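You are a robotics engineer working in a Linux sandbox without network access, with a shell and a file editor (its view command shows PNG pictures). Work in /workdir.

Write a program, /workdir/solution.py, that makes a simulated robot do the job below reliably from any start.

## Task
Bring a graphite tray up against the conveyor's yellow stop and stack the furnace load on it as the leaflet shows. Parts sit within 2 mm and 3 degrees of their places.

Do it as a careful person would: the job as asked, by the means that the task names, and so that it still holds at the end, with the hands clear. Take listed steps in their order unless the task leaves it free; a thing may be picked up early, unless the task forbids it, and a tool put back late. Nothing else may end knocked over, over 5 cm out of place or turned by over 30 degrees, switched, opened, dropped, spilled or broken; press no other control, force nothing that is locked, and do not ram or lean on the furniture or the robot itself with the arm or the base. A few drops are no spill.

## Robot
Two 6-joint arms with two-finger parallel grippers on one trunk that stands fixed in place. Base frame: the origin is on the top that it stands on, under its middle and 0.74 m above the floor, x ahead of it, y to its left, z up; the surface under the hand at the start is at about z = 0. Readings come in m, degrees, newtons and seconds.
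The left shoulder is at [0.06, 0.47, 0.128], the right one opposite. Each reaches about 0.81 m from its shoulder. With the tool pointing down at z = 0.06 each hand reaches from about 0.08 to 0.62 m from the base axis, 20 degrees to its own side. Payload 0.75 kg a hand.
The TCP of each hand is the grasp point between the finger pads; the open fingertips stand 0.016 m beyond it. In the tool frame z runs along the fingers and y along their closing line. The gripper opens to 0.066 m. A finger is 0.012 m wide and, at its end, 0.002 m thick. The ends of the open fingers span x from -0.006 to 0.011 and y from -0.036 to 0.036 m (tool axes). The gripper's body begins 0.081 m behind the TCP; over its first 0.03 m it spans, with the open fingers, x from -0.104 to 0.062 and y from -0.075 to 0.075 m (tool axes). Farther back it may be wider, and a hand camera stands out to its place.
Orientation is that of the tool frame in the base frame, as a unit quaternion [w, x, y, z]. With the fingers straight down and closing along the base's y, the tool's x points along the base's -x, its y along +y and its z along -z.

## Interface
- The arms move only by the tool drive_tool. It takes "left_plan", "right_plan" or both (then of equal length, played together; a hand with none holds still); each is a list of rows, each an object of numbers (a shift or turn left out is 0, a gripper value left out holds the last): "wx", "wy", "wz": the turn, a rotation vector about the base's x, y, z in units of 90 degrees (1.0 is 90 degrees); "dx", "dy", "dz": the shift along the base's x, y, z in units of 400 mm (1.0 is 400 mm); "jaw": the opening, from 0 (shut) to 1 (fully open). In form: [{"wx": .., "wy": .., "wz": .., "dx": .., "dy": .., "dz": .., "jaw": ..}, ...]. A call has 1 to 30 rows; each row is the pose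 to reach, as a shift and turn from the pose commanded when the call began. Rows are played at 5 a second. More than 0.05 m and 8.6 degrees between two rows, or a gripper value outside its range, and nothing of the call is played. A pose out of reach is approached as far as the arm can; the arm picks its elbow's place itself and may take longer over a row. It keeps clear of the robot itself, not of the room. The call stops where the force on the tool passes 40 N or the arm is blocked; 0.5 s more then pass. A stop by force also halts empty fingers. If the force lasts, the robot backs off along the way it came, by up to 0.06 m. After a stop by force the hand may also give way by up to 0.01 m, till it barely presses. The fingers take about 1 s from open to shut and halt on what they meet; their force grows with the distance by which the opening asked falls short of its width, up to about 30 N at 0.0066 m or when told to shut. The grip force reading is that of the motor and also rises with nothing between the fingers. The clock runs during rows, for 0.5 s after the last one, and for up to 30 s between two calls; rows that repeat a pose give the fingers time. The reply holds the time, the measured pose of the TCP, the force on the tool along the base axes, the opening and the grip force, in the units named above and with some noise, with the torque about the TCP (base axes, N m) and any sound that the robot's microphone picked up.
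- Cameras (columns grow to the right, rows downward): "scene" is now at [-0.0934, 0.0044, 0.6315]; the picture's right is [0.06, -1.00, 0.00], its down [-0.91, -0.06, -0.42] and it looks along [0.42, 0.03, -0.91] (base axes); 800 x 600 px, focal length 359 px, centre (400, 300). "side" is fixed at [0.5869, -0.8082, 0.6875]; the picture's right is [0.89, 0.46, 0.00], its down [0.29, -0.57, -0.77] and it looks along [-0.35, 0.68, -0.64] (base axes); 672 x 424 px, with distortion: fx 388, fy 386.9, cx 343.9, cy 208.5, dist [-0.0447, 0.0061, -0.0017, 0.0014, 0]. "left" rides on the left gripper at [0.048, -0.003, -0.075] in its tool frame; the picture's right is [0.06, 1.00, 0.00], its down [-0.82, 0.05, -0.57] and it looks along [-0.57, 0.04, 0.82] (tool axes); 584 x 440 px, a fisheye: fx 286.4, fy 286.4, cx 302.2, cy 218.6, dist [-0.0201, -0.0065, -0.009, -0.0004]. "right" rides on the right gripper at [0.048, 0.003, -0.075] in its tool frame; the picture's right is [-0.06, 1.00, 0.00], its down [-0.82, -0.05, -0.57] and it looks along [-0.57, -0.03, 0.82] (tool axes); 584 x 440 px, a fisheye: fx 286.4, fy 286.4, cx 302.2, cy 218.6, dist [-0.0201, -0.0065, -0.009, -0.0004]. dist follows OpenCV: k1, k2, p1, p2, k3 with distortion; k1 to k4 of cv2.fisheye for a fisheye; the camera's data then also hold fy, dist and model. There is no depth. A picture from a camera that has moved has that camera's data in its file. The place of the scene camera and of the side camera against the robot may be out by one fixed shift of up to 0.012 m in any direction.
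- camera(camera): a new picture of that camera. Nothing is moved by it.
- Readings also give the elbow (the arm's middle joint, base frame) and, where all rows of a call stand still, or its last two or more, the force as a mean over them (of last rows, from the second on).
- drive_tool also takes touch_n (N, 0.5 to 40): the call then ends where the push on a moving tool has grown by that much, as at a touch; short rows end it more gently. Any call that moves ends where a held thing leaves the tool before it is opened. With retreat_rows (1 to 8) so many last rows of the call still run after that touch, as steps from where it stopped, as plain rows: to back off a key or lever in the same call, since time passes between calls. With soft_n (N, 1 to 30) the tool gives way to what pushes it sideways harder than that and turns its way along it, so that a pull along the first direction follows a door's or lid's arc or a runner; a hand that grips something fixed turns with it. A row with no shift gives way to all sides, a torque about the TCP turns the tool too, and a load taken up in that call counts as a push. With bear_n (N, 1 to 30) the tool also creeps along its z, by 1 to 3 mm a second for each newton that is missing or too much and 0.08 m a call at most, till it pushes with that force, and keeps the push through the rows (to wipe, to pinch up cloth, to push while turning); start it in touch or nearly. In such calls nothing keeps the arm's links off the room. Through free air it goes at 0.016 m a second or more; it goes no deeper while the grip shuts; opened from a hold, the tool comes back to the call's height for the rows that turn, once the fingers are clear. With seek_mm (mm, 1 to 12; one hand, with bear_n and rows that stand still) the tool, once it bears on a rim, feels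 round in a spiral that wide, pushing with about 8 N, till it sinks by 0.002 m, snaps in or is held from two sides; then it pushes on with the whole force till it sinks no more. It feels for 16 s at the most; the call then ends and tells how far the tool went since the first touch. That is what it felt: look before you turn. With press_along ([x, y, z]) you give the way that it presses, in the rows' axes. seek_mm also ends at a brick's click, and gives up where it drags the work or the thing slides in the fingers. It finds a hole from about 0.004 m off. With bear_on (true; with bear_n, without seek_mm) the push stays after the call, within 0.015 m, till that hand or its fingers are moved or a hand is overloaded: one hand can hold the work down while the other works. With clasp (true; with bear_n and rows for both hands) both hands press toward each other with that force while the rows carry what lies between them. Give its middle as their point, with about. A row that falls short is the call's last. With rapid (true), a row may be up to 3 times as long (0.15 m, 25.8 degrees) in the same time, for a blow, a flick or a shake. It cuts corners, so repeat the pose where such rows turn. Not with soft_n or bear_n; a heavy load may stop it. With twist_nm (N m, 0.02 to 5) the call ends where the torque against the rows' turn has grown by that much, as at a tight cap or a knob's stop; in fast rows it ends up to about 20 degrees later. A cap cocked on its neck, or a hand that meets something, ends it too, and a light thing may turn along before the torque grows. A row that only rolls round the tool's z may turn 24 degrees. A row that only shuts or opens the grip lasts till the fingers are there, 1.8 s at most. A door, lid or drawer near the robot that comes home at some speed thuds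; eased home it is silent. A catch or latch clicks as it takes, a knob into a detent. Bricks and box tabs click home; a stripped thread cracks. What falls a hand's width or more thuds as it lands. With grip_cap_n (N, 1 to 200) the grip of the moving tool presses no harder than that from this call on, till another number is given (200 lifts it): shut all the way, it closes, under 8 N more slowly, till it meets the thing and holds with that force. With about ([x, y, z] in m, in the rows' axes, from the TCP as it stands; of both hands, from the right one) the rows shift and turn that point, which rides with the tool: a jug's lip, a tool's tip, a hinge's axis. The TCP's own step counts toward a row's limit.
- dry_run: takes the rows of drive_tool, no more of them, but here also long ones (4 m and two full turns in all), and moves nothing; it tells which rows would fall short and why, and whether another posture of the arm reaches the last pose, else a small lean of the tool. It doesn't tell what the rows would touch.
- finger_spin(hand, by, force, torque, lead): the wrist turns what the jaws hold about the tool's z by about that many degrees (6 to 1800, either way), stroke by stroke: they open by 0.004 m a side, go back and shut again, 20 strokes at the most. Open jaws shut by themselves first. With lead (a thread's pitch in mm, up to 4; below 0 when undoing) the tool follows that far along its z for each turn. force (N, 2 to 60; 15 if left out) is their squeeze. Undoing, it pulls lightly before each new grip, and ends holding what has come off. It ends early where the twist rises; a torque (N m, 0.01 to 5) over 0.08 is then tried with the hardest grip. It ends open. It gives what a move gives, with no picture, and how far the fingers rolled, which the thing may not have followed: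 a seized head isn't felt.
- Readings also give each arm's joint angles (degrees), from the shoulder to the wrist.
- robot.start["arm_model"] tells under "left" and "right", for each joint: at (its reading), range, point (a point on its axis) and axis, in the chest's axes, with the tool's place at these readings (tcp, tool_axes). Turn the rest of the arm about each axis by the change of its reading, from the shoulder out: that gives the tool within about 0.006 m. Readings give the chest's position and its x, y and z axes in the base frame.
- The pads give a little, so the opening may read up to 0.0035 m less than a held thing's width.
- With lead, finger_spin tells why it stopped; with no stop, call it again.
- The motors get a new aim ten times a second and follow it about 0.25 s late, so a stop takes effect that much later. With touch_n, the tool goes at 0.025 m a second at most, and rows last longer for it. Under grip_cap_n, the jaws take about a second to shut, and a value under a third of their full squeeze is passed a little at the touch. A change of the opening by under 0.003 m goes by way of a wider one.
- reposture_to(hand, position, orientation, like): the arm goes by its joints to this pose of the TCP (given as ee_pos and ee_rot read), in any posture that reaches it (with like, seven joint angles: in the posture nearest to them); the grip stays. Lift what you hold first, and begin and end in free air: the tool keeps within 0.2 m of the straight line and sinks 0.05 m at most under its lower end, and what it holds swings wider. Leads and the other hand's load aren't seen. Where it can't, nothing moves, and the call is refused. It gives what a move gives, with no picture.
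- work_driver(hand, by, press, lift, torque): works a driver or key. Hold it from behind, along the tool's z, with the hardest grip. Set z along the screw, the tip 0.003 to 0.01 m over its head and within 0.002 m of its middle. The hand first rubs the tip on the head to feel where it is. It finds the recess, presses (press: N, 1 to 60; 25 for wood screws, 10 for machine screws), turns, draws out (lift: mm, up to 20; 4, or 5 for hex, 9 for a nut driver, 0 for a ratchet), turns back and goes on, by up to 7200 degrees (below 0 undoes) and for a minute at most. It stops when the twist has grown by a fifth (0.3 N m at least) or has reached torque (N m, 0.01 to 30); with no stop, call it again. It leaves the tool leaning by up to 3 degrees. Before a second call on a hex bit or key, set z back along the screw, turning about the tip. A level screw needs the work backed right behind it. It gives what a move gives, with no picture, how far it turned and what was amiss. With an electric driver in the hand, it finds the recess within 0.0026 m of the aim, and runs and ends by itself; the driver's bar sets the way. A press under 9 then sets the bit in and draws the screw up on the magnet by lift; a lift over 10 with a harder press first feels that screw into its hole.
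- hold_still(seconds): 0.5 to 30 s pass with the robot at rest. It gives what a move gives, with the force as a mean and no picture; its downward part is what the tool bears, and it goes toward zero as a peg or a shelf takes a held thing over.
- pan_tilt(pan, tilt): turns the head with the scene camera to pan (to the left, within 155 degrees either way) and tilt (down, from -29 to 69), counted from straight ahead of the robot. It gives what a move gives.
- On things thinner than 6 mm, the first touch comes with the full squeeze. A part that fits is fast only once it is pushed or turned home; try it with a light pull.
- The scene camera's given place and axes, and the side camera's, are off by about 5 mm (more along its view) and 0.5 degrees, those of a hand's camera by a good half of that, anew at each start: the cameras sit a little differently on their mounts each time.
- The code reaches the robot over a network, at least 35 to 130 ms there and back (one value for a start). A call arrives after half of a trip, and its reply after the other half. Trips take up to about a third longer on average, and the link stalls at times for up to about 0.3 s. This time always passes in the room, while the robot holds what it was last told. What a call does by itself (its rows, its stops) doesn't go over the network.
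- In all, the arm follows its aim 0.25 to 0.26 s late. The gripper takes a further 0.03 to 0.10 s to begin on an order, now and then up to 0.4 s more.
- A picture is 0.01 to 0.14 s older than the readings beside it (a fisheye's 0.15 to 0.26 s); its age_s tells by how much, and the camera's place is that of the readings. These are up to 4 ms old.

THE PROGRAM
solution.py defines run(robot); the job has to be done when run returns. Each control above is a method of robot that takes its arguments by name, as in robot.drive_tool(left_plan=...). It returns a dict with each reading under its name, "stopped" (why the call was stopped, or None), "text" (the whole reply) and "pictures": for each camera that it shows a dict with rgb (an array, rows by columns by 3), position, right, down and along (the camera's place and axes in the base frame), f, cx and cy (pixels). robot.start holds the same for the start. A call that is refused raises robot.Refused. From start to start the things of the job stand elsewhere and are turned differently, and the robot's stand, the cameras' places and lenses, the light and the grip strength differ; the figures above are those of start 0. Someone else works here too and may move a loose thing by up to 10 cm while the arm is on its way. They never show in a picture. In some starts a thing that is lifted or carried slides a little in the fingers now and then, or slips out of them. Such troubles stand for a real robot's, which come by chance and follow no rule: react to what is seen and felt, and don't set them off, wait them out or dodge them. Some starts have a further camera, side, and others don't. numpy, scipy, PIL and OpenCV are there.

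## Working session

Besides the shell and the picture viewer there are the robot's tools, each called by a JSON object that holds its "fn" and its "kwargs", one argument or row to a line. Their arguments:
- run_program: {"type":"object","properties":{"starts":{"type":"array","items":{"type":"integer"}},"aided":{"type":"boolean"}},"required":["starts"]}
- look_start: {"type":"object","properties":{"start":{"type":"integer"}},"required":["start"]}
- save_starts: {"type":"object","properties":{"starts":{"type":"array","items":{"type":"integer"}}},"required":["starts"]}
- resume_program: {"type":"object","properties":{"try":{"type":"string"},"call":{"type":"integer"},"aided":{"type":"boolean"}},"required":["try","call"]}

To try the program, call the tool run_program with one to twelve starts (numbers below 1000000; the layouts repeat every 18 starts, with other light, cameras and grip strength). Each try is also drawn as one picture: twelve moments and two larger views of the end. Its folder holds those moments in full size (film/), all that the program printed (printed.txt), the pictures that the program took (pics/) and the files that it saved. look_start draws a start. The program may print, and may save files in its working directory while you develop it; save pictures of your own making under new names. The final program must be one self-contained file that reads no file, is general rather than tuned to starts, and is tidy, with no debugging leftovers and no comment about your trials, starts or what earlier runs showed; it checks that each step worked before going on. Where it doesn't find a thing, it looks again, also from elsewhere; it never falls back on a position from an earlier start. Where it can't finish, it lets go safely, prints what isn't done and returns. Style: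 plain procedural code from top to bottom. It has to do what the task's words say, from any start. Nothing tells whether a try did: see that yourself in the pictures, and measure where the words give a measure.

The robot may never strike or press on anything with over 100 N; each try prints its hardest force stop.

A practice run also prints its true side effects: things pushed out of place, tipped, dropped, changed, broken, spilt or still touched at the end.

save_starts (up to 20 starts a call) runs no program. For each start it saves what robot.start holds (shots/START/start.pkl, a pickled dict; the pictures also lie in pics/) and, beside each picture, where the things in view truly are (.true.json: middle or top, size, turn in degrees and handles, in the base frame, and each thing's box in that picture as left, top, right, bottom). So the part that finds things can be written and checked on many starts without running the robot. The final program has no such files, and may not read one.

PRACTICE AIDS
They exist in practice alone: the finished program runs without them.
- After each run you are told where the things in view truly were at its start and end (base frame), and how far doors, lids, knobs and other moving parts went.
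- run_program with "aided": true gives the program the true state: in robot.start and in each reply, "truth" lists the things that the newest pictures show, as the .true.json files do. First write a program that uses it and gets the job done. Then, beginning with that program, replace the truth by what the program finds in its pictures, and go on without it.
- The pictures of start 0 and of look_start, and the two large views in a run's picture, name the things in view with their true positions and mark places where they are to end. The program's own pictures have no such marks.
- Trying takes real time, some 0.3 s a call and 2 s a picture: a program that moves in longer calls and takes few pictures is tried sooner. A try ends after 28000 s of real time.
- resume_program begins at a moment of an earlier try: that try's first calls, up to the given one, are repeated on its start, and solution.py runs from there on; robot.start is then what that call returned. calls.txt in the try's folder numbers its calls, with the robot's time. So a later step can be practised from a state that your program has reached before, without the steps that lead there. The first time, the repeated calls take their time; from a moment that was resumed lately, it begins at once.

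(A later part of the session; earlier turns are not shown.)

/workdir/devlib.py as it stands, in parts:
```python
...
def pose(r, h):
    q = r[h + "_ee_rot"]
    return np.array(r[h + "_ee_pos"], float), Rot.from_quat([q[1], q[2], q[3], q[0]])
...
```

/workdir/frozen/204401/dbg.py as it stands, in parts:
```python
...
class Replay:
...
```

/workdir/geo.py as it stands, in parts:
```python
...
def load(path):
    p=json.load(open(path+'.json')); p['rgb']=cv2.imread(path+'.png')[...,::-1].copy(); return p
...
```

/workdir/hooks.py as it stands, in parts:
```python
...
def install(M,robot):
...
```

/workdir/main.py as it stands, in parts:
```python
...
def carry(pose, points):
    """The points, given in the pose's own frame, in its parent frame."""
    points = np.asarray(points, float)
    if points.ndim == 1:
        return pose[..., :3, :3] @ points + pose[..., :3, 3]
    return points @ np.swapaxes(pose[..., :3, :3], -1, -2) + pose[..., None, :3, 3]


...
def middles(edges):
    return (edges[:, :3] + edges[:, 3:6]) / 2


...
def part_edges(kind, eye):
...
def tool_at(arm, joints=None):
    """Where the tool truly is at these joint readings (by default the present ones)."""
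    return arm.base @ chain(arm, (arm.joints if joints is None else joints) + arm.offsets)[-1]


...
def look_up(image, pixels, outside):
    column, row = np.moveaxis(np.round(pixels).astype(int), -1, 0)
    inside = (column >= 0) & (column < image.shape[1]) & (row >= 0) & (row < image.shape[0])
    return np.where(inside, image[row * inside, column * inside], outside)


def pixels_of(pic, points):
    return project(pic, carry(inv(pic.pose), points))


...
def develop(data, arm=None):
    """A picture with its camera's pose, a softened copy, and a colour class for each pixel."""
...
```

View /workdir/runs/008_start2/film.png

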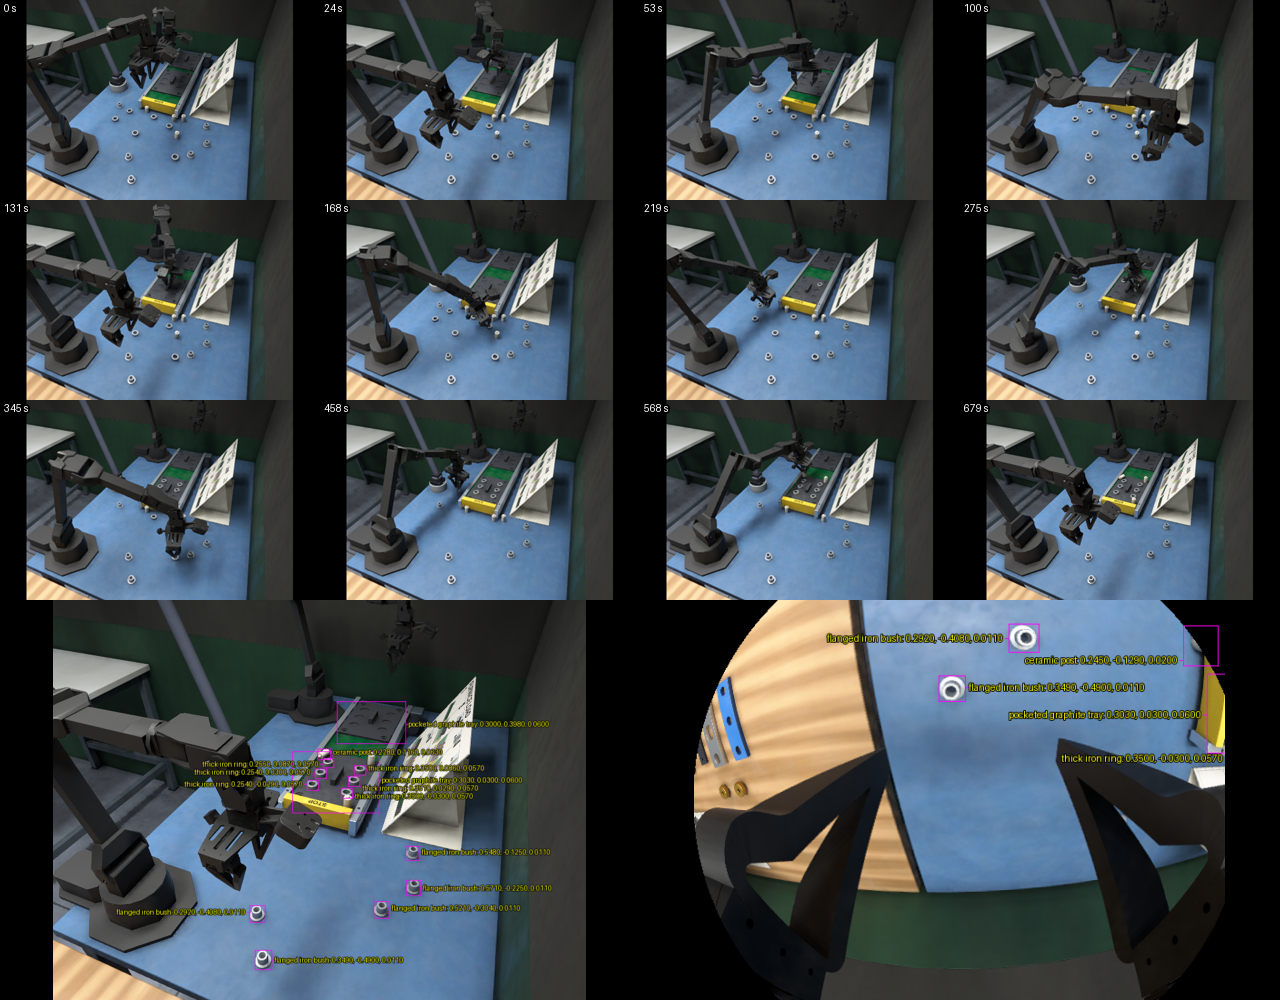

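```bash
cd /workdir; for s in 2 3 5; do echo == $s; grep -E "PICK|LOWERED|SEATED|SETBACK|AT STOP|ASIDE|CLOSED" runs/008_start$s/log.txt | cut -c1-150 | sed 's/  */ /g' | awk '/post|SETBACK|STOP|bush/ || /SEATED/'; done | head -90
```

```text
== 2
[64 150s] AT STOP [ 3.43 122.08 52.24] [-0.33 0.23 0.04] ([0.303, 0.029, 0.06], 0, -90.0)
[85 199s] SEATED? ring [48. 58.] sight 0.75 match 0.83 [-0.48 -0.05 -2.29] [2.18 0.03] ([0.35, 0.086, 0.057], 0, -52.0)
[106 245s] SEATED? ring [-48. 58.] sight 0.78 match 0.91 [-0.64 -0.19 -1.74] [-0.38 0.07] ([0.255, 0.087, 0.057], 0, 177.0)
[128 294s] SEATED? ring [48. 0.] sight 0.78 match 0.93 [ 0.21 -0.08 -2.18] [-0.98 0.22] ([0.351, 0.029, 0.057], 0, 158.0)
[149 337s] SEATED? ring [-48. 0.] sight 0.80 match 0.90 [-1.05 -0.01 -1.89] [1.05 0.29] ([0.255, 0.029, 0.057], 0, -146.0)
[170 385s] SEATED? ring [ 48. -58.] sight 0.80 match 0.91 [-0.7 -0.81 -2.04] [ 0.12 -0.05] ([0.35, -0.03, 0.057], 0, 113.0)
[190 426s] SEATED? ring [-48. -58.] sight 0.80 match 0.75 [-0.07 -0.83 -3.76] [-0.98 2.17] ([0.255, -0.03, 0.057], 0, -70.0)
[190 426s] PICK right post [ 442.12 -235.2 -0.18] None
[197 445s] CLOSED post 18.6 33.1 grip [ 0.96 0. 35.95] [ 0. 0. -1.]
[203 460s] LOWERED post [-0.63 -0.14 -0.85] lean [0.23 0.21] F [-0.5, -5.6, 3.8]
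[206 465s] PICK left post [129.33 -0.09 0. ] None
[214 491s] CLOSED post 18.5 33.3 grip [ 1.34 0. 34.18] [-0. -0. -1.]
[222 510s] LOWERED post [ 0.61 0.39 -0.83] lean [ 0.5 -0.07] F [-2.3, 0.7, 4.8]
[226 515s] SEATED? post [ 66. 104.] sight 1.00 match 0.72 [0.34 0.7 0.55] [-0.31 -0.15] None
[226 515s] PICK right post [ 394.11 -138.86 -0.22] ([0.392, -0.138, 0.02], 0, 55.0)
[234 537s] CLOSED post 18.3 32.6 grip [12.65 0. 34.91] [-0.42 -0. -0.91]
[244 562s] LOWERED post [0.59 0.11 2. ] lean [0.37 0.23] F [-2.1, -4.0, 5.4]
[248 570s] LOWERED post [-0.02 -0.05 2.83] lean [0.56 0.02] F [-2.4, -5.5, 6.4]
[256 589s] LOWERED post [-1.13 0.09 3.37] lean [0.44 0.16] F [-1.4, -3.7, 8.2]
[263 605s] LOWERED post [0.73 2.95 5.89] lean [ 0.06 -0.65] F [1.2, 1.9, 10.5]
[271 624s] LOWERED post [0.98 1.87 6.22] lean [ 0.05 -0.28] F [-1.8, -8.2, 5.9]
[276 632s] SEATED? post [-66. 104.] sight 1.00 match 0.15 [-0.19 -0.56 -0.94] [0.61 2.16] ([0.228, 0.116, 0.063], 89, -13.0)
[276 632s] PICK right post [ 436.88 -122.56 -0.99] None
[283 648s] CLOSED post 18.7 33.1 grip [-0.65 0. 30.76] [ 0.01 -0. -1. ]
[291 666s] LOWERED post [-1.04 -0.11 -0.82] lean [0.68 0.22] F [-0.9, 0.1, 5.8]
[295 671s] SEATED? post [ 66. -104.] sight 0.84 match 0.79 [-1.01 -0.28 -0.97] [0.45 0.58] None
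[295 671s] SETBACK no post can be gripped
[295 671s] SETBACK no post can be gripped
[295 671s] SETBACK no post can be gripped
[295 671s] SETBACK no post can be gripped
== 3
[85 203s] AT STOP [ 0.19 121.6 52.37] [ 0.29 -0.06 0.09] ([0.3, 0.029, 0.06], 0, -90.0)
[108 258s] SEATED? ring [48. 58.] sight 0.91 match 0.80 [-0.31 -1.12 -1.85] [1.11 4.93] ([0.347, 0.084, 0.059], 7, -112.0)
[129 303s] SEATED? ring [-48. 58.] sight 1.00 match 0.80 [ 0.24 -2.27 -1.14] [-0.35 5.01] ([0.252, 0.084, 0.059], 7, -127.0)
[150 347s] SEATED? ring [48. 0.] sight 0.98 match 0.88 [-0.28 -1.54 -1.8 ] [-0.48 4.04] ([0.347, 0.027, 0.059], 6, -97.0)
[169 388s] SEATED? ring [-48. 0.] sight 0.79 match 0.84 [-0.82 -0.16 -3.11] [0.57 0.16] ([0.251, 0.029, 0.057], 0, 34.0)
[189 429s] SEATED? ring [ 48. -58.] sight 0.83 match 0.83 [-0.05 -0.24 -2.85] [0.24 0.15] ([0.348, -0.029, 0.057], 0, 167.0)
[209 474s] SEATED? ring [-48. -58.] sight 1.00 match 0.65 [-0.64 -0.4 -1.4 ] [-3.23 -1.66] ([0.25, -0.03, 0.059], 6, -47.0)
[209 474s] PICK right post [ 114.75 -301.01 0.76] None
[216 490s] CLOSED post 18.3 32.3 grip [ 0.41 0. 34.39] [ 0.01 -0. -1. ]
[222 502s] LOWERED post [ 0.89 -0.32 -0.72] lean [-0.01 0.41] F [-1.0, -6.8, 3.4]
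[225 507s] PICK left post [130.59 -11.12 0. ] None
[234 534s] CLOSED post 18.5 32.9 grip [ 1.87 0. 33.14] [ 0.01 -0. -1. ]
[244 558s] LOWERED post [ 0.06 -0.14 -1.72] lean [ 0.31 -0.4 ] F [-5.6, 5.1, 1.7]
[248 562s] SEATED? post [ 66. 104.] sight 0.85 match 0.81 [-0.81 0.56 -1.12] [ 1.61 -0.69] None
[248 562s] PICK right post [ 371.05 -318.58 -1. ] ([0.372, -0.316, 0.02], 0, -64.0)
[256 581s] CLOSED post 18.3 33.5 grip [10.84 0. 34.59] [-0.42 0. -0.91]
[266 605s] LOWERED post [ 0.17 -0.17 0.41] lean [ 0.28 -0.01] F [-0.4, -2.4, 6.2]
[270 610s] SEATED? post [-66. 104.] sight 1.00 match 0.80 [0.21 1.2 0. ] [ 0.06 -1.1 ] ([0.234, 0.133, 0.07], 0, -19.0)
[270 610s] PICK right post [ 424.42 -185.66 -0.88] None
[277 626s] CLOSED post 18.3 32.7 grip [ 1.04 0. 33.95] [ 0.01 -0. -1. ]
[287 648s] LOWERED post [ 0.01 0.36 -0.2 ] lean [ 0.08 -0.22] F [-0.7, 0.1, 6.1]
[291 653s] SEATED? post [ 66. -104.] sight 1.00 match 0.83 [0.45 0.25 0.54] [-0.33 0.09] None
[291 653s] PICK right post [ 308.43 -149.37 -1.08] ([0.31, -0.147, 0.02], 0, -92.0)
[298 667s] CLOSED post 18.4 32.9 grip [ 0.66 0. 34.85] [ 0.01 -0. -1. ]
[305 682s] LOWERED post [ 0.11 -0.19 -0.2 ] lean [0.41 0.34] F [-0.1, -2.0, 5.1]
[309 686s] SEATED? post [ -66. -104.] sight 0.87 match 0.81 [-0.57 -0.82 -0.16] [1.04 1.06] ([0.234, -0.075, 0.07], 0, -114.0)
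== 5
[64 140s] AT STOP [ 1.71 122.09 52.37] [ 0.86 -0.03 0.03] ([0.302, -0.02, 0.06], 0, -90.0)
[74 163s] CLOSED bush 18.8 30.4 grip [ 2.94 0. 25.12] [-0.01 -0. -1. ]
[83 185s] LOWERED bush [-0.94 -0.02 -2.11] lean [ 0.55 -1.54] F [-4.3, 5.2, 2.8]
[87 189s] SEATED? ring [48. 58.] sight 0.79 match 0.56 [-0.41 0.19 -4.42] [-0.73 2.73] None
[90 202s] SETBACK the ring is no longer where it was
[108 238s] SEATED? ring [-48. 58.] sight 0.80 match 0.91 [-0.88 -1.02 -1.04] [0.09 0.74] ([0.253, 0.036, 0.057], 0, -136.0)
[125 273s] SEATED? ring [48. 0.] sight 0.80 match 0.84 [-0.45 -0.34 -3.7 ] [ 0.59 -0.04] ([0.349, -0.021, 0.057], 0, 67.0)
[146 317s] SEATED? ring [-48. 0.] sight 0.81 match 0.86 [-0.37 -0.75 -1.03] [0.06 1.3 ] ([0.254, -0.022, 0.057], 0, -53.0)
[168 363s] SEATED? ring [ 48. -58.] sight 0.82 match 0.90 [-0.24 -0.38 -3.31] [-0.6 -0.27] ([0.349, -0.079, 0.057], 0, -91.0)
[186 397s] SEATED? ring [-48. -58.] sight 0.79 match 0.84 [-0.34 -0.43 -2.51] [0.41 1.21] ([0.253, -0.08, 0.057], 0, 168.0)
[186 397s] PICK right post [ 501.69 -339.25 -0.74] None
[193 413s] CLOSED post 18.1 30.5 grip [10.05 0. 34.11] [-0.42 0. -0.91]
[203 438s] LOWERED post [-0.31 -0.1 0.34] lean [ 0.17 -0.77] F [-3.0, -5.7, 4.6]
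[207 443s] SEATED? post [ 66. 104.] sight 0.85 match 0.79 [-0.21 -0.7 -0.74] [0.82 2.49] None
[207 443s] PICK right post [ 313.33 -469.63 -0.13] ([0.309, -0.471, 0.02], 0, -60.0)
[215 462s] CLOSED post 18.7 30.2 grip [ 4.7 0. 34.61] [-0.25 -0. -0.97]
[223 482s] LOWERED post [-0.45 -0.87 0.71] lean [ 0.27 -0.4 ] F [-1.1, -1.8, 7.1]
[227 487s] SEATED? post [-66. 104.] sight 1.00 match 0.76 [-0.55 0.27 -0.12] [ 0.13 -0.01] ([0.235, 0.083, 0.07], 0, 9.0)
[227 487s] PICK right post [ 439.03 -318.07 -0.54] None
[234 503s] CLOSED post 18.3 30.0 grip [ 1.19 0. 33.87] [ 0.01 0. -1. ]
[244 527s] LOWERED post [-0.18 -0.41 0.03] lean [ 0.31 -0.34] F [-4.7, -4.8, 9.0]
[248 532s] SEATED? post [ 66. -104.] sight 1.00 match 0.80 [0.5 0.01 1.71] [-0.22 0.27] None
[248 532s] PICK right post [ 235.4 -534.75 -0.38] ([0.233, -0.536, 0.02], 0, -36.0)
[255 548s] CLOSED post 18.2 29.8 grip [ 0.08 0. 34.02] [ 0.01 0. -1. ]
[265 572s] LOWERED post [ 0.74 -0.09 -0.11] lean [ 0.24 -0.18] F [-1.9, -3.4, 4.6]
[269 577s] SEATED? post [ -66. -104.] sight 1.00 match 0.81 [ 0.56 -0.68 1.78] [0.63 0.54] ([0.237, -0.125, 0.07], 0, 71.0)
```

```bash
cd /workdir; cat > tmp/an1.py <<'E'
import os; os.environ['OMP_NUM_THREADS']='1'
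import sys; sys.path.insert(0,'/workdir')
import numpy as np, main as M, dbg, hooks, importlib, pickle, io, contextlib
np.set_printoptions(suppress=True,precision=2,linewidth=200)
run=sys.argv[1]; r=dbg.Replay(run); hooks.install(M,r)
rec=[]; pics=[]
od=M.drive
def drive(w,arm,path,opening=None):
    j0=arm.joints.copy(); b=arm.bias.copy()
    od(w,arm,path,opening)
    rec.append(dict(n=r.n,caller=sys._getframe(1).f_code.co_name,c2=sys._getframe(3).f_code.co_name,arm=arm.name,j0=j0,path=path,bias=b,slack=arm.slack.copy(),j=arm.joints.copy(),miss=(M.tool_at(arm)-M.tool_at(arm,path[-1]))[:3,3],holds=arm.holds and arm.holds.kind))
M.drive=drive
op=M.photo
import copy
def photo(w,arm):
    pic=op(w,arm)
    pics.append(dict(n=r.n,caller=sys._getframe(1).f_code.co_name,rgb=pic.rgb,lens={k:v for k,v in pic.lens.items() if k!='rgb'},pose=pic.pose,trays=pic.trays,mount=arm.mount,tool=M.tool_at(arm),opening=arm.opening,arm=arm.name,holds=arm.holds and (arm.holds.kind,arm.holds.pose.copy()),parts=[(p.kind,p.pose.copy(),bool(p.place)) for p in w.parts if not p.held],conveyor=w.conveyor,truth=r.truth))
    return pic
M.photo=photo
with contextlib.redirect_stdout(io.StringIO()):
    try: importlib.import_module(sys.argv[2]).job(M,r)
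    except dbg.End as e: print('END',e,file=sys.stderr)
pickle.dump((rec,pics),open(run+'/an.pkl','wb'))
print(run,r.n,len(rec),len(pics))
E
(for s in 0 2; do python tmp/an1.py runs/008_start$s exp2; done & for s in 3 5; do python tmp/an1.py runs/008_start$s exp2; done; wait)
python - <<'E'
import pickle,numpy as np
np.set_printoptions(suppress=True,precision=2,linewidth=200)
rec,_=pickle.load(open('/workdir/runs/008_start0/an.pkl','rb'))
for d in rec:
    if d['caller']=='settle' and d['holds']=='ring':
        print(d['n'],d['arm'][0],np.sign(d['slack']).astype(int),'rest-cmd',np.degrees(d['j']-d['path'][-1]-d['bias']),'miss',d['miss']*1000)
E
```

```text
runs/008_start0 161 85 40
runs/008_start3 311 162 72
runs/008_start2 297 155 65
runs/008_start5 271 137 65
75 l [ 1  1  1 -1 -1 -1] rest-cmd [ 0.13  0.99  0.44 -0.34 -0.08  0.22] miss [ 0.54 -0.77  2.27]
76 l [ 1  1  1 -1 -1 -1] rest-cmd [ 0.18  0.77  0.57 -0.2  -0.08 -0.16] miss [0.52 0.5  2.26]
77 l [ 1  1  1 -1 -1 -1] rest-cmd [ 0.08  0.76  0.69 -0.3  -0.35  0.15] miss [-0.51 -0.63  0.86]
78 l [ 1  1  1 -1 -1 -1] rest-cmd [-0.11  0.95  0.36  0.01  0.33  0.22] miss [-1.13 -0.38 -0.04]
79 l [ 1  1  1 -1 -1 -1] rest-cmd [ 0.08  0.71  0.83 -0.21 -0.4   0.04] miss [0.11 0.47 0.05]
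99 r [ 1  1  1 -1 -1  1] rest-cmd [ 0.01  0.98  0.43  0.29  0.04 -0.3 ] miss [0.97 0.53 1.63]
100 r [ 1  1  1 -1 -1  1] rest-cmd [-0.08  1.09  0.54  0.23  0.1  -0.4 ] miss [ 1.21 -0.79 -1.01]
101 r [ 1  1  1 -1 -1  1] rest-cmd [-0.    1.54 -0.04  0.    0.49 -0.37] miss [ 0.35  0.55 -1.63]
102 r [ 1  1  1 -1 -1  1] rest-cmd [ 0.05  1.14  0.96  0.04 -0.37  0.03] miss [-0.67 -0.34 -1.97]
103 r [ 1  1  1 -1 -1  1] rest-cmd [ 0.11  1.02  0.6  -0.07 -0.27 -0.24] miss [-0.24  1.1   2.35]
120 r [ 1  1  1 -1 -1 -1] rest-cmd [ 0.15  1.29  0.4  -0.27  0.04  0.21] miss [ 0.15  0.35 -3.47]
121 r [ 1  1  1 -1 -1 -1] rest-cmd [ 0.3   1.11  0.58 -0.4  -0.09  0.41] miss [-0.95  0.58 -0.95]
122 r [ 1  1  1 -1 -1 -1] rest-cmd [ 0.06  1.41  0.42 -0.1   0.44  0.06] miss [ 0.09 -1.65 -2.7 ]
123 r [ 1  1  1 -1 -1 -1] rest-cmd [ 0.09  1.25  0.57  0.03 -0.17  0.05] miss [0.14 1.59 0.72]
124 r [ 1  1  1 -1 -1 -1] rest-cmd [ 0.1   0.83  0.82 -0.06 -0.2  -0.15] miss [-0.14 -0.43  2.81]
142 r [-1  1  1  1 -1 -1] rest-cmd [ 0.01  1.17  0.5  -0.06 -0.08 -0.03] miss [ 0.54 -1.35 -2.58]
143 r [-1  1  1  1 -1 -1] rest-cmd [-0.04  1.07  0.47  0.   -0.2   0.1 ] miss [0.59 0.31 0.84]
144 r [-1  1  1  1 -1 -1] rest-cmd [ 0.2   1.06  0.14 -0.34  0.13  0.14] miss [-0.54  0.89  2.27]
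145 r [-1  1  1  1 -1 -1] rest-cmd [-0.02  1.14  0.17  0.02  0.09 -0.16] miss [0.4  0.07 0.18]
146 r [-1  1  1  1 -1 -1] rest-cmd [-0.08  0.98  0.29 -0.05  0.09  0.15] miss [ 0.82 -0.6   0.95]
```

```bash
cd /workdir; grep -A32 "PICK right post \[ 394" runs/008_start2/log.txt | grep -E "inhand|LOWERED|settle" | cut -c1-140 ; cat > tmp/show.py <<'E'
import sys; sys.path.insert(0,'/workdir')
import pickle,numpy as np,cv2,main as M
def load(run): return pickle.load(open(run+'/an.pkl','rb'))[1]
def mk(d):
    arm=M.Record(joints=None,opening=d['opening'],mount=d['mount'],holds=None)
    old=M.tool_at; M.tool_at=lambda a,j=None:d['tool']
    pic=M.develop({**d['lens'],'rgb':d['rgb']},arm); M.tool_at=old
    pic.pose=d['pose']; return pic
def crop(d,things,centre,half=75,k=3,gamma=0.6):
    pic=mk(d); c=np.round(M.pixels_of(pic,centre)).astype(int)
    im=cv2.warpAffine(pic.rgb,np.array([[k,0,-k*(c[0]-half)+(k-1)/2],[0,k,-k*(c[1]-half)+(k-1)/2]],float),(2*half*k,2*half*k),flags=cv2.INTER_CUBIC)
    im=(255*(im/255)**gamma).astype(np.uint8)
    for kind,pose in things:
        e=M.part_edges(kind,M.carry(M.inv(pose),pic.pose[:3,3]))
        for p in M.pixels_of(pic,M.carry(pose,M.middles(e))):
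            q=np.round((p-c+half)*k+(k-1)/2).astype(int)
            if (q>=0).all() and (q<2*half*k).all(): im[q[1],q[0]]=(255,0,0)
    cv2.putText(im,f"{d['n']} {d['caller']}",(3,14),0,0.5,(255,255,0),1)
    return im
def sheet(tiles,cols,name='tmp/m.png'):
    tiles=tiles+[tiles[0]*0]*(-len(tiles)%cols)
    cv2.imwrite(name,np.vstack([np.hstack(tiles[i:i+cols]) for i in range(0,len(tiles),cols)])[...,::-1])
if __name__=='__main__':
    T=[]
    for d in load('runs/008_start2'):
        if d['holds'] and 234<d['n']<270: T.append(crop(d,[d['holds']],M.carry(d['holds'][1],(0,0,0.015)),66))
    for d in load('runs/008_start0'):
        if d['holds'] and d['n'] in (72,74,96,98,139,141): T.append(crop(d,[d['holds']],M.carry(d['holds'][1],(0,0,0.007)),66))
    sheet(T,4)
E
python tmp/show.py
```

```text
[231 532s] settle True 1 miss [ 0.57  0.32 -0.39] bias [-0.03 -0.76 -0.68 -0.11  0.15  0.18]
[236 540s] inhand post sight 0.57 match 0.72 [12.05  0.32 33.88] [-24.55  -0.37]
[238 546s] inhand post sight 0.57 match 0.76 [12.28  0.27 32.9 ] [-23.36  -0.34]
[243 560s] settle False 5 miss [ 0.22  0.51 -2.1 ] bias [ 0.04 -1.16 -0.71  0.06  0.08  0.  ]
[244 562s] LOWERED post [0.59 0.11 2.  ] lean [0.37 0.23] F [-2.1, -4.0, 5.4]
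[246 565s] inhand post sight 0.56 match 0.69 [12.21  0.22 32.37] [-23.05  -0.3 ]
[247 568s] settle True 1 miss [-0.12  0.17  2.96] bias [ 0.06 -1.01 -0.72 -0.07  0.1   0.04]
[248 570s] LOWERED post [-0.02 -0.05  2.83] lean [0.56 0.02] F [-2.4, -5.5, 6.4]
[250 572s] inhand post sight 0.56 match 0.71 [12.28  0.25 31.45] [-22.25  -0.36]
[255 587s] settle False 5 miss [-1.09 -0.6  -1.03] bias [ 0.03 -0.93 -0.9   0.01  0.06 -0.07]
[256 589s] LOWERED post [-1.13  0.09  3.37] lean [0.44 0.16] F [-1.4, -3.7, 8.2]
[258 591s] inhand post sight 0.57 match 0.72 [12.3   0.21 31.89] [-22.99  -0.24]
[262 603s] settle True 4 miss [ 0.07  0.19 -0.49] bias [ 0.02 -1.09 -0.56  0.12 -0.12  0.01]
[263 605s] LOWERED post [0.73 2.95 5.89] lean [ 0.06 -0.65] F [1.2, 1.9, 10.5]
[265 607s] inhand post sight 0.57 match 0.72 [12.33  0.21 31.58] [-22.6  -0.3]
[270 622s] settle False 5 miss [ 0.51  0.62 -0.53] bias [ 0.04 -1.13 -0.6   0.02 -0.13 -0.18]
[271 624s] LOWERED post [0.98 1.87 6.22] lean [ 0.05 -0.28] F [-1.8, -8.2, 5.9]
```

View /workdir/tmp/m.png

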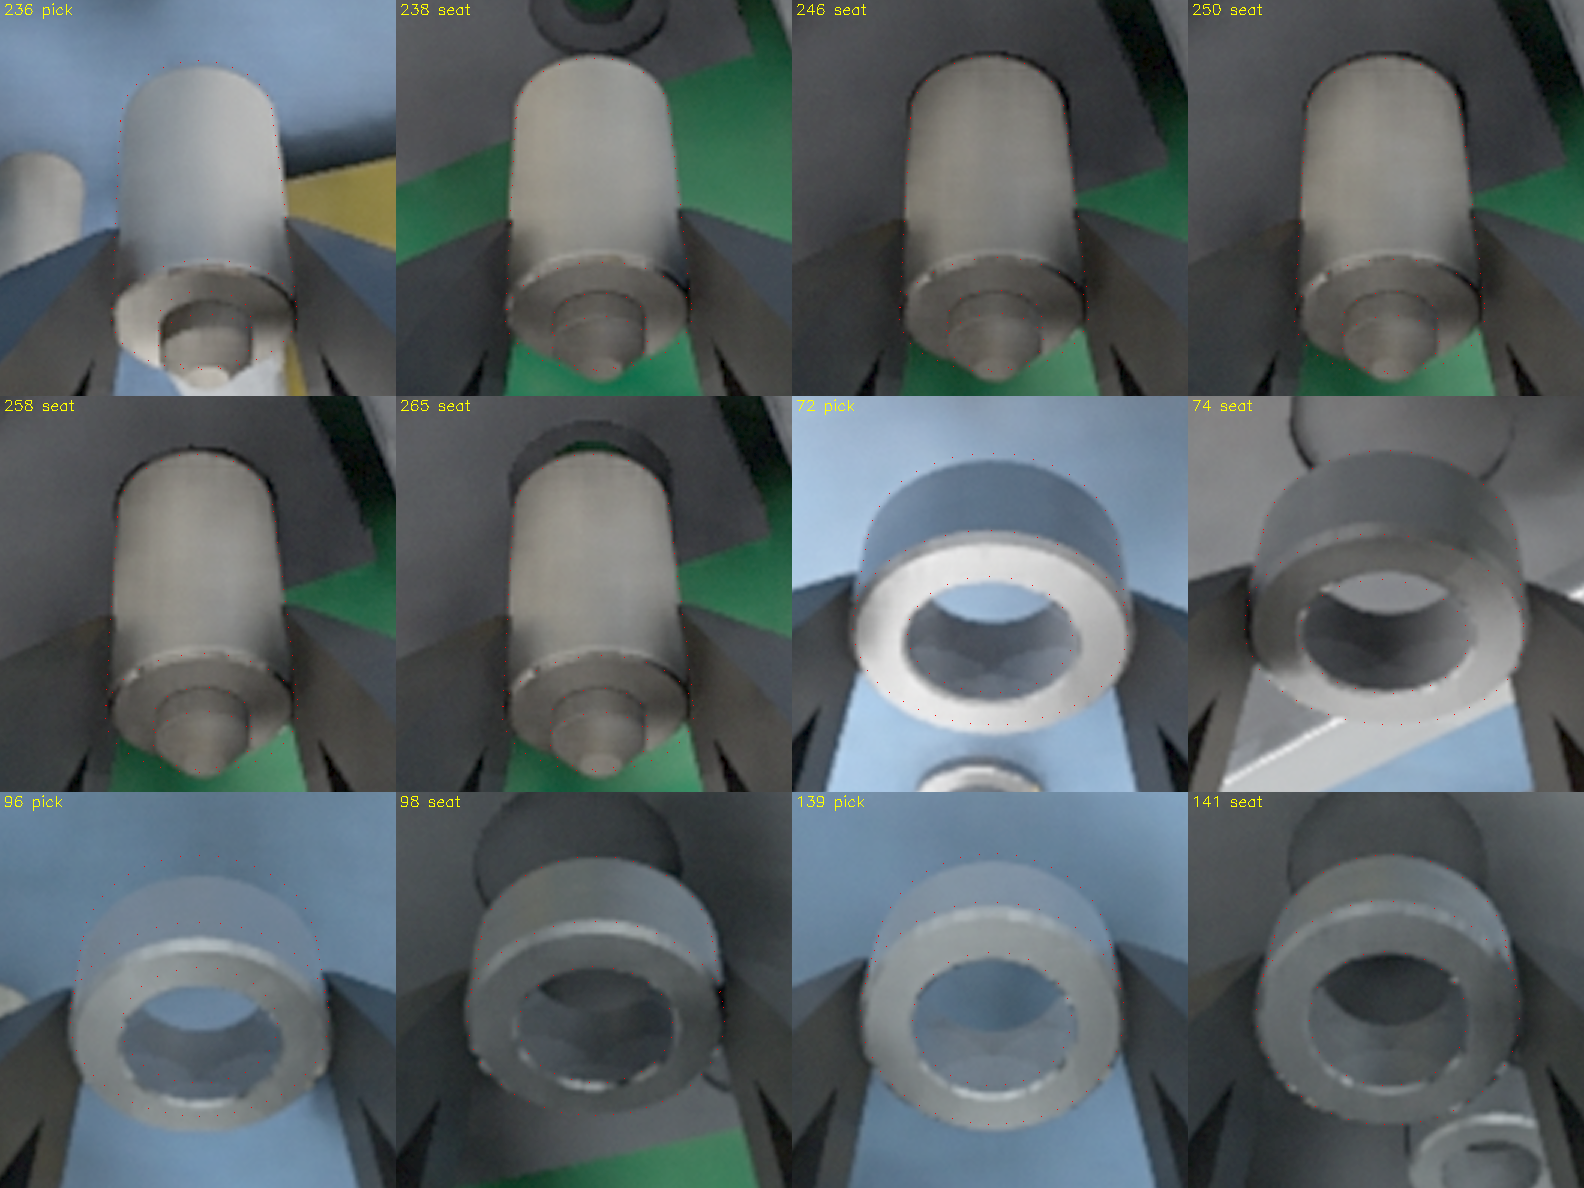

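```bash
cd /workdir; cat > tmp/s2.py <<'E'
from show import *
T=[]
for run in (5,3,0,2):
  for d in load(f'runs/008_start{run}'):
    if d['holds'] and d['holds'][0]=='bush': T.append(crop(d,[],M.carry(d['holds'][1],(0,0,0.011)),50,4))
for run in (5,3,0,2):
  c=[]
  for d in load(f'runs/008_start{run}'):
    pic=mk(d)
    for k,p,pl in d['parts']:
        if k=='bush' and np.linalg.norm(M.pixels_of(pic,p[:3,3])-(300,200))<200 and M.look_up(pic.classes,M.pixels_of(pic,p[:3,3]),4)!=4: c.append((np.linalg.norm(p[:3,3]-d['pose'][:3,3]),d['n'],d,p))
  for _,_,d,p in sorted(c,key=lambda t:t[:2])[:2]: T.append(crop(d,[],M.carry(p,(0,0,0.011)),40,5))
for d in load('runs/008_start3'):
    if d['holds'] and d['holds'][0]=='post' and d['caller']=='pick' and len(T)<12: T.append(crop(d,[],M.carry(d['holds'][1],(0,0,0.025)),50,4))
sheet(T,4)
E
cd /workdir; PYTHONPATH=tmp python tmp/s2.py
```

```text
Traceback (most recent call last):
  File "/workdir/tmp/s2.py", line 1, in <module>
    from show import *
  File "/workdir/tmp/show.py", line 2, in <module>
    import pickle,numpy as np,cv2,main as M
ModuleNotFoundError: No module named 'cv2'
```

View /workdir/tmp/m.png

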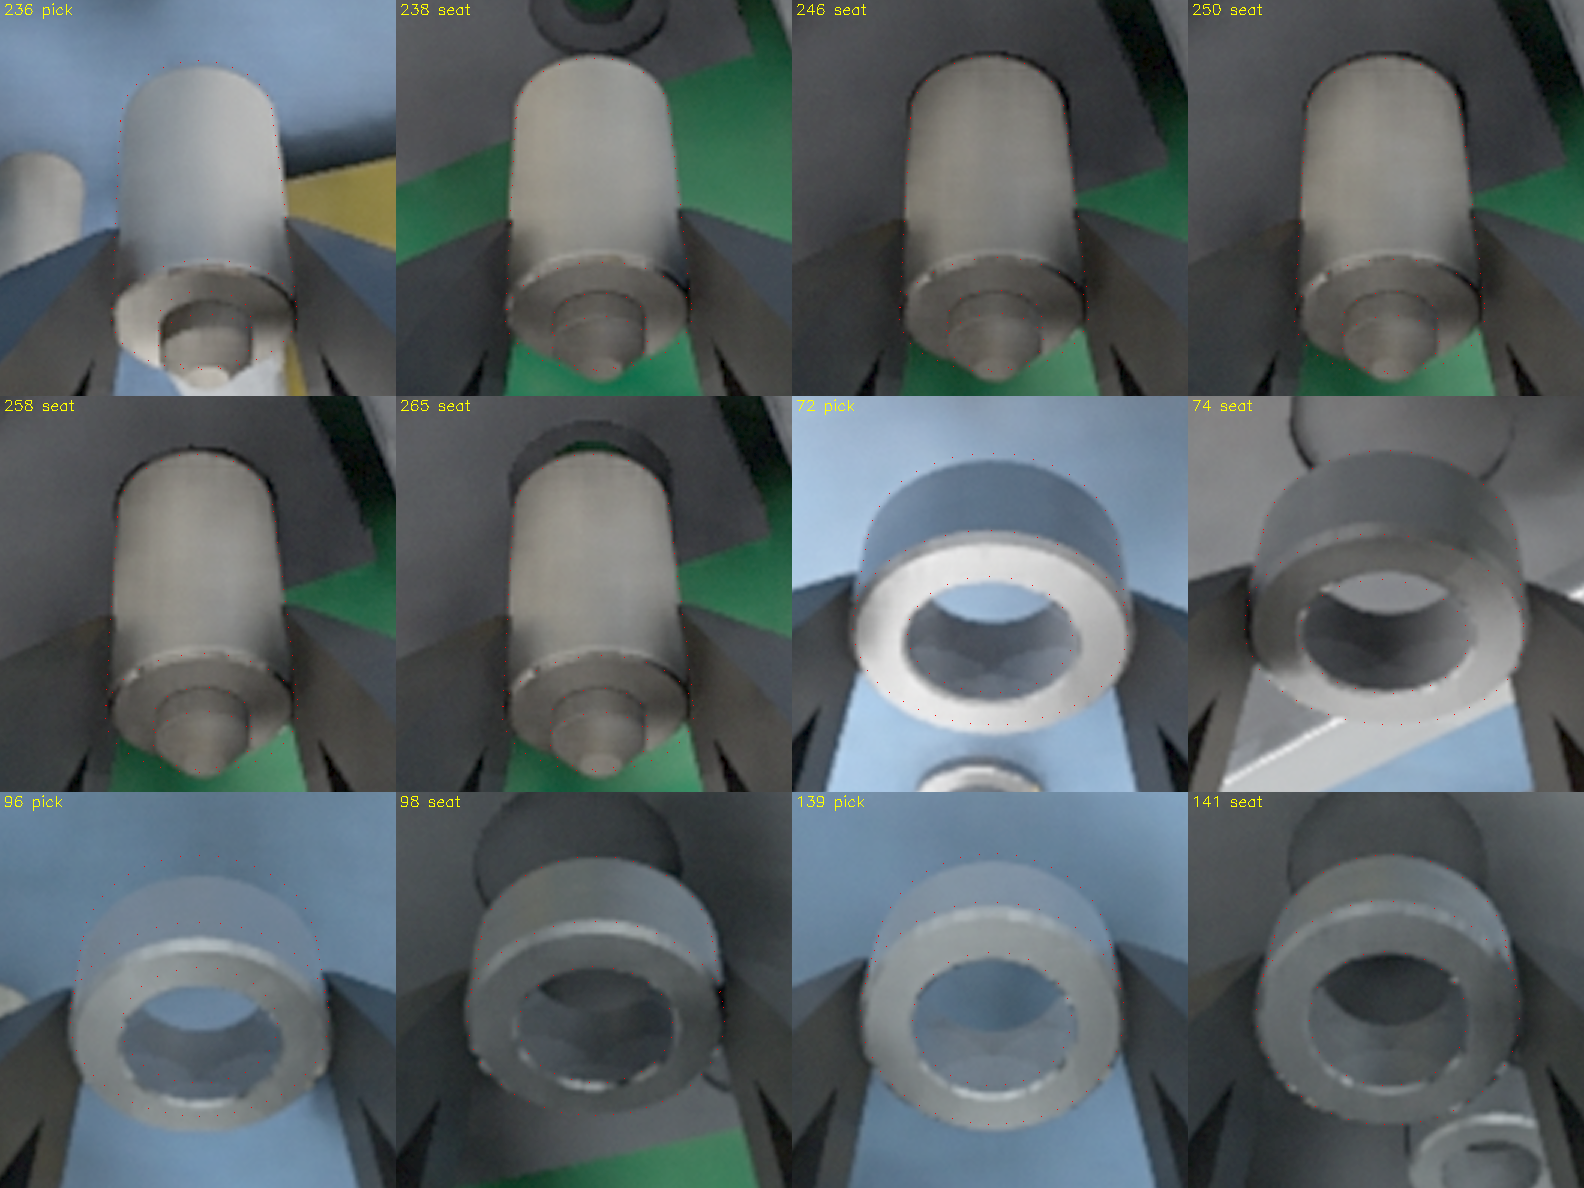

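```bash
cd /workdir; python tmp/s2.py && echo ok
```

```text
ok
```

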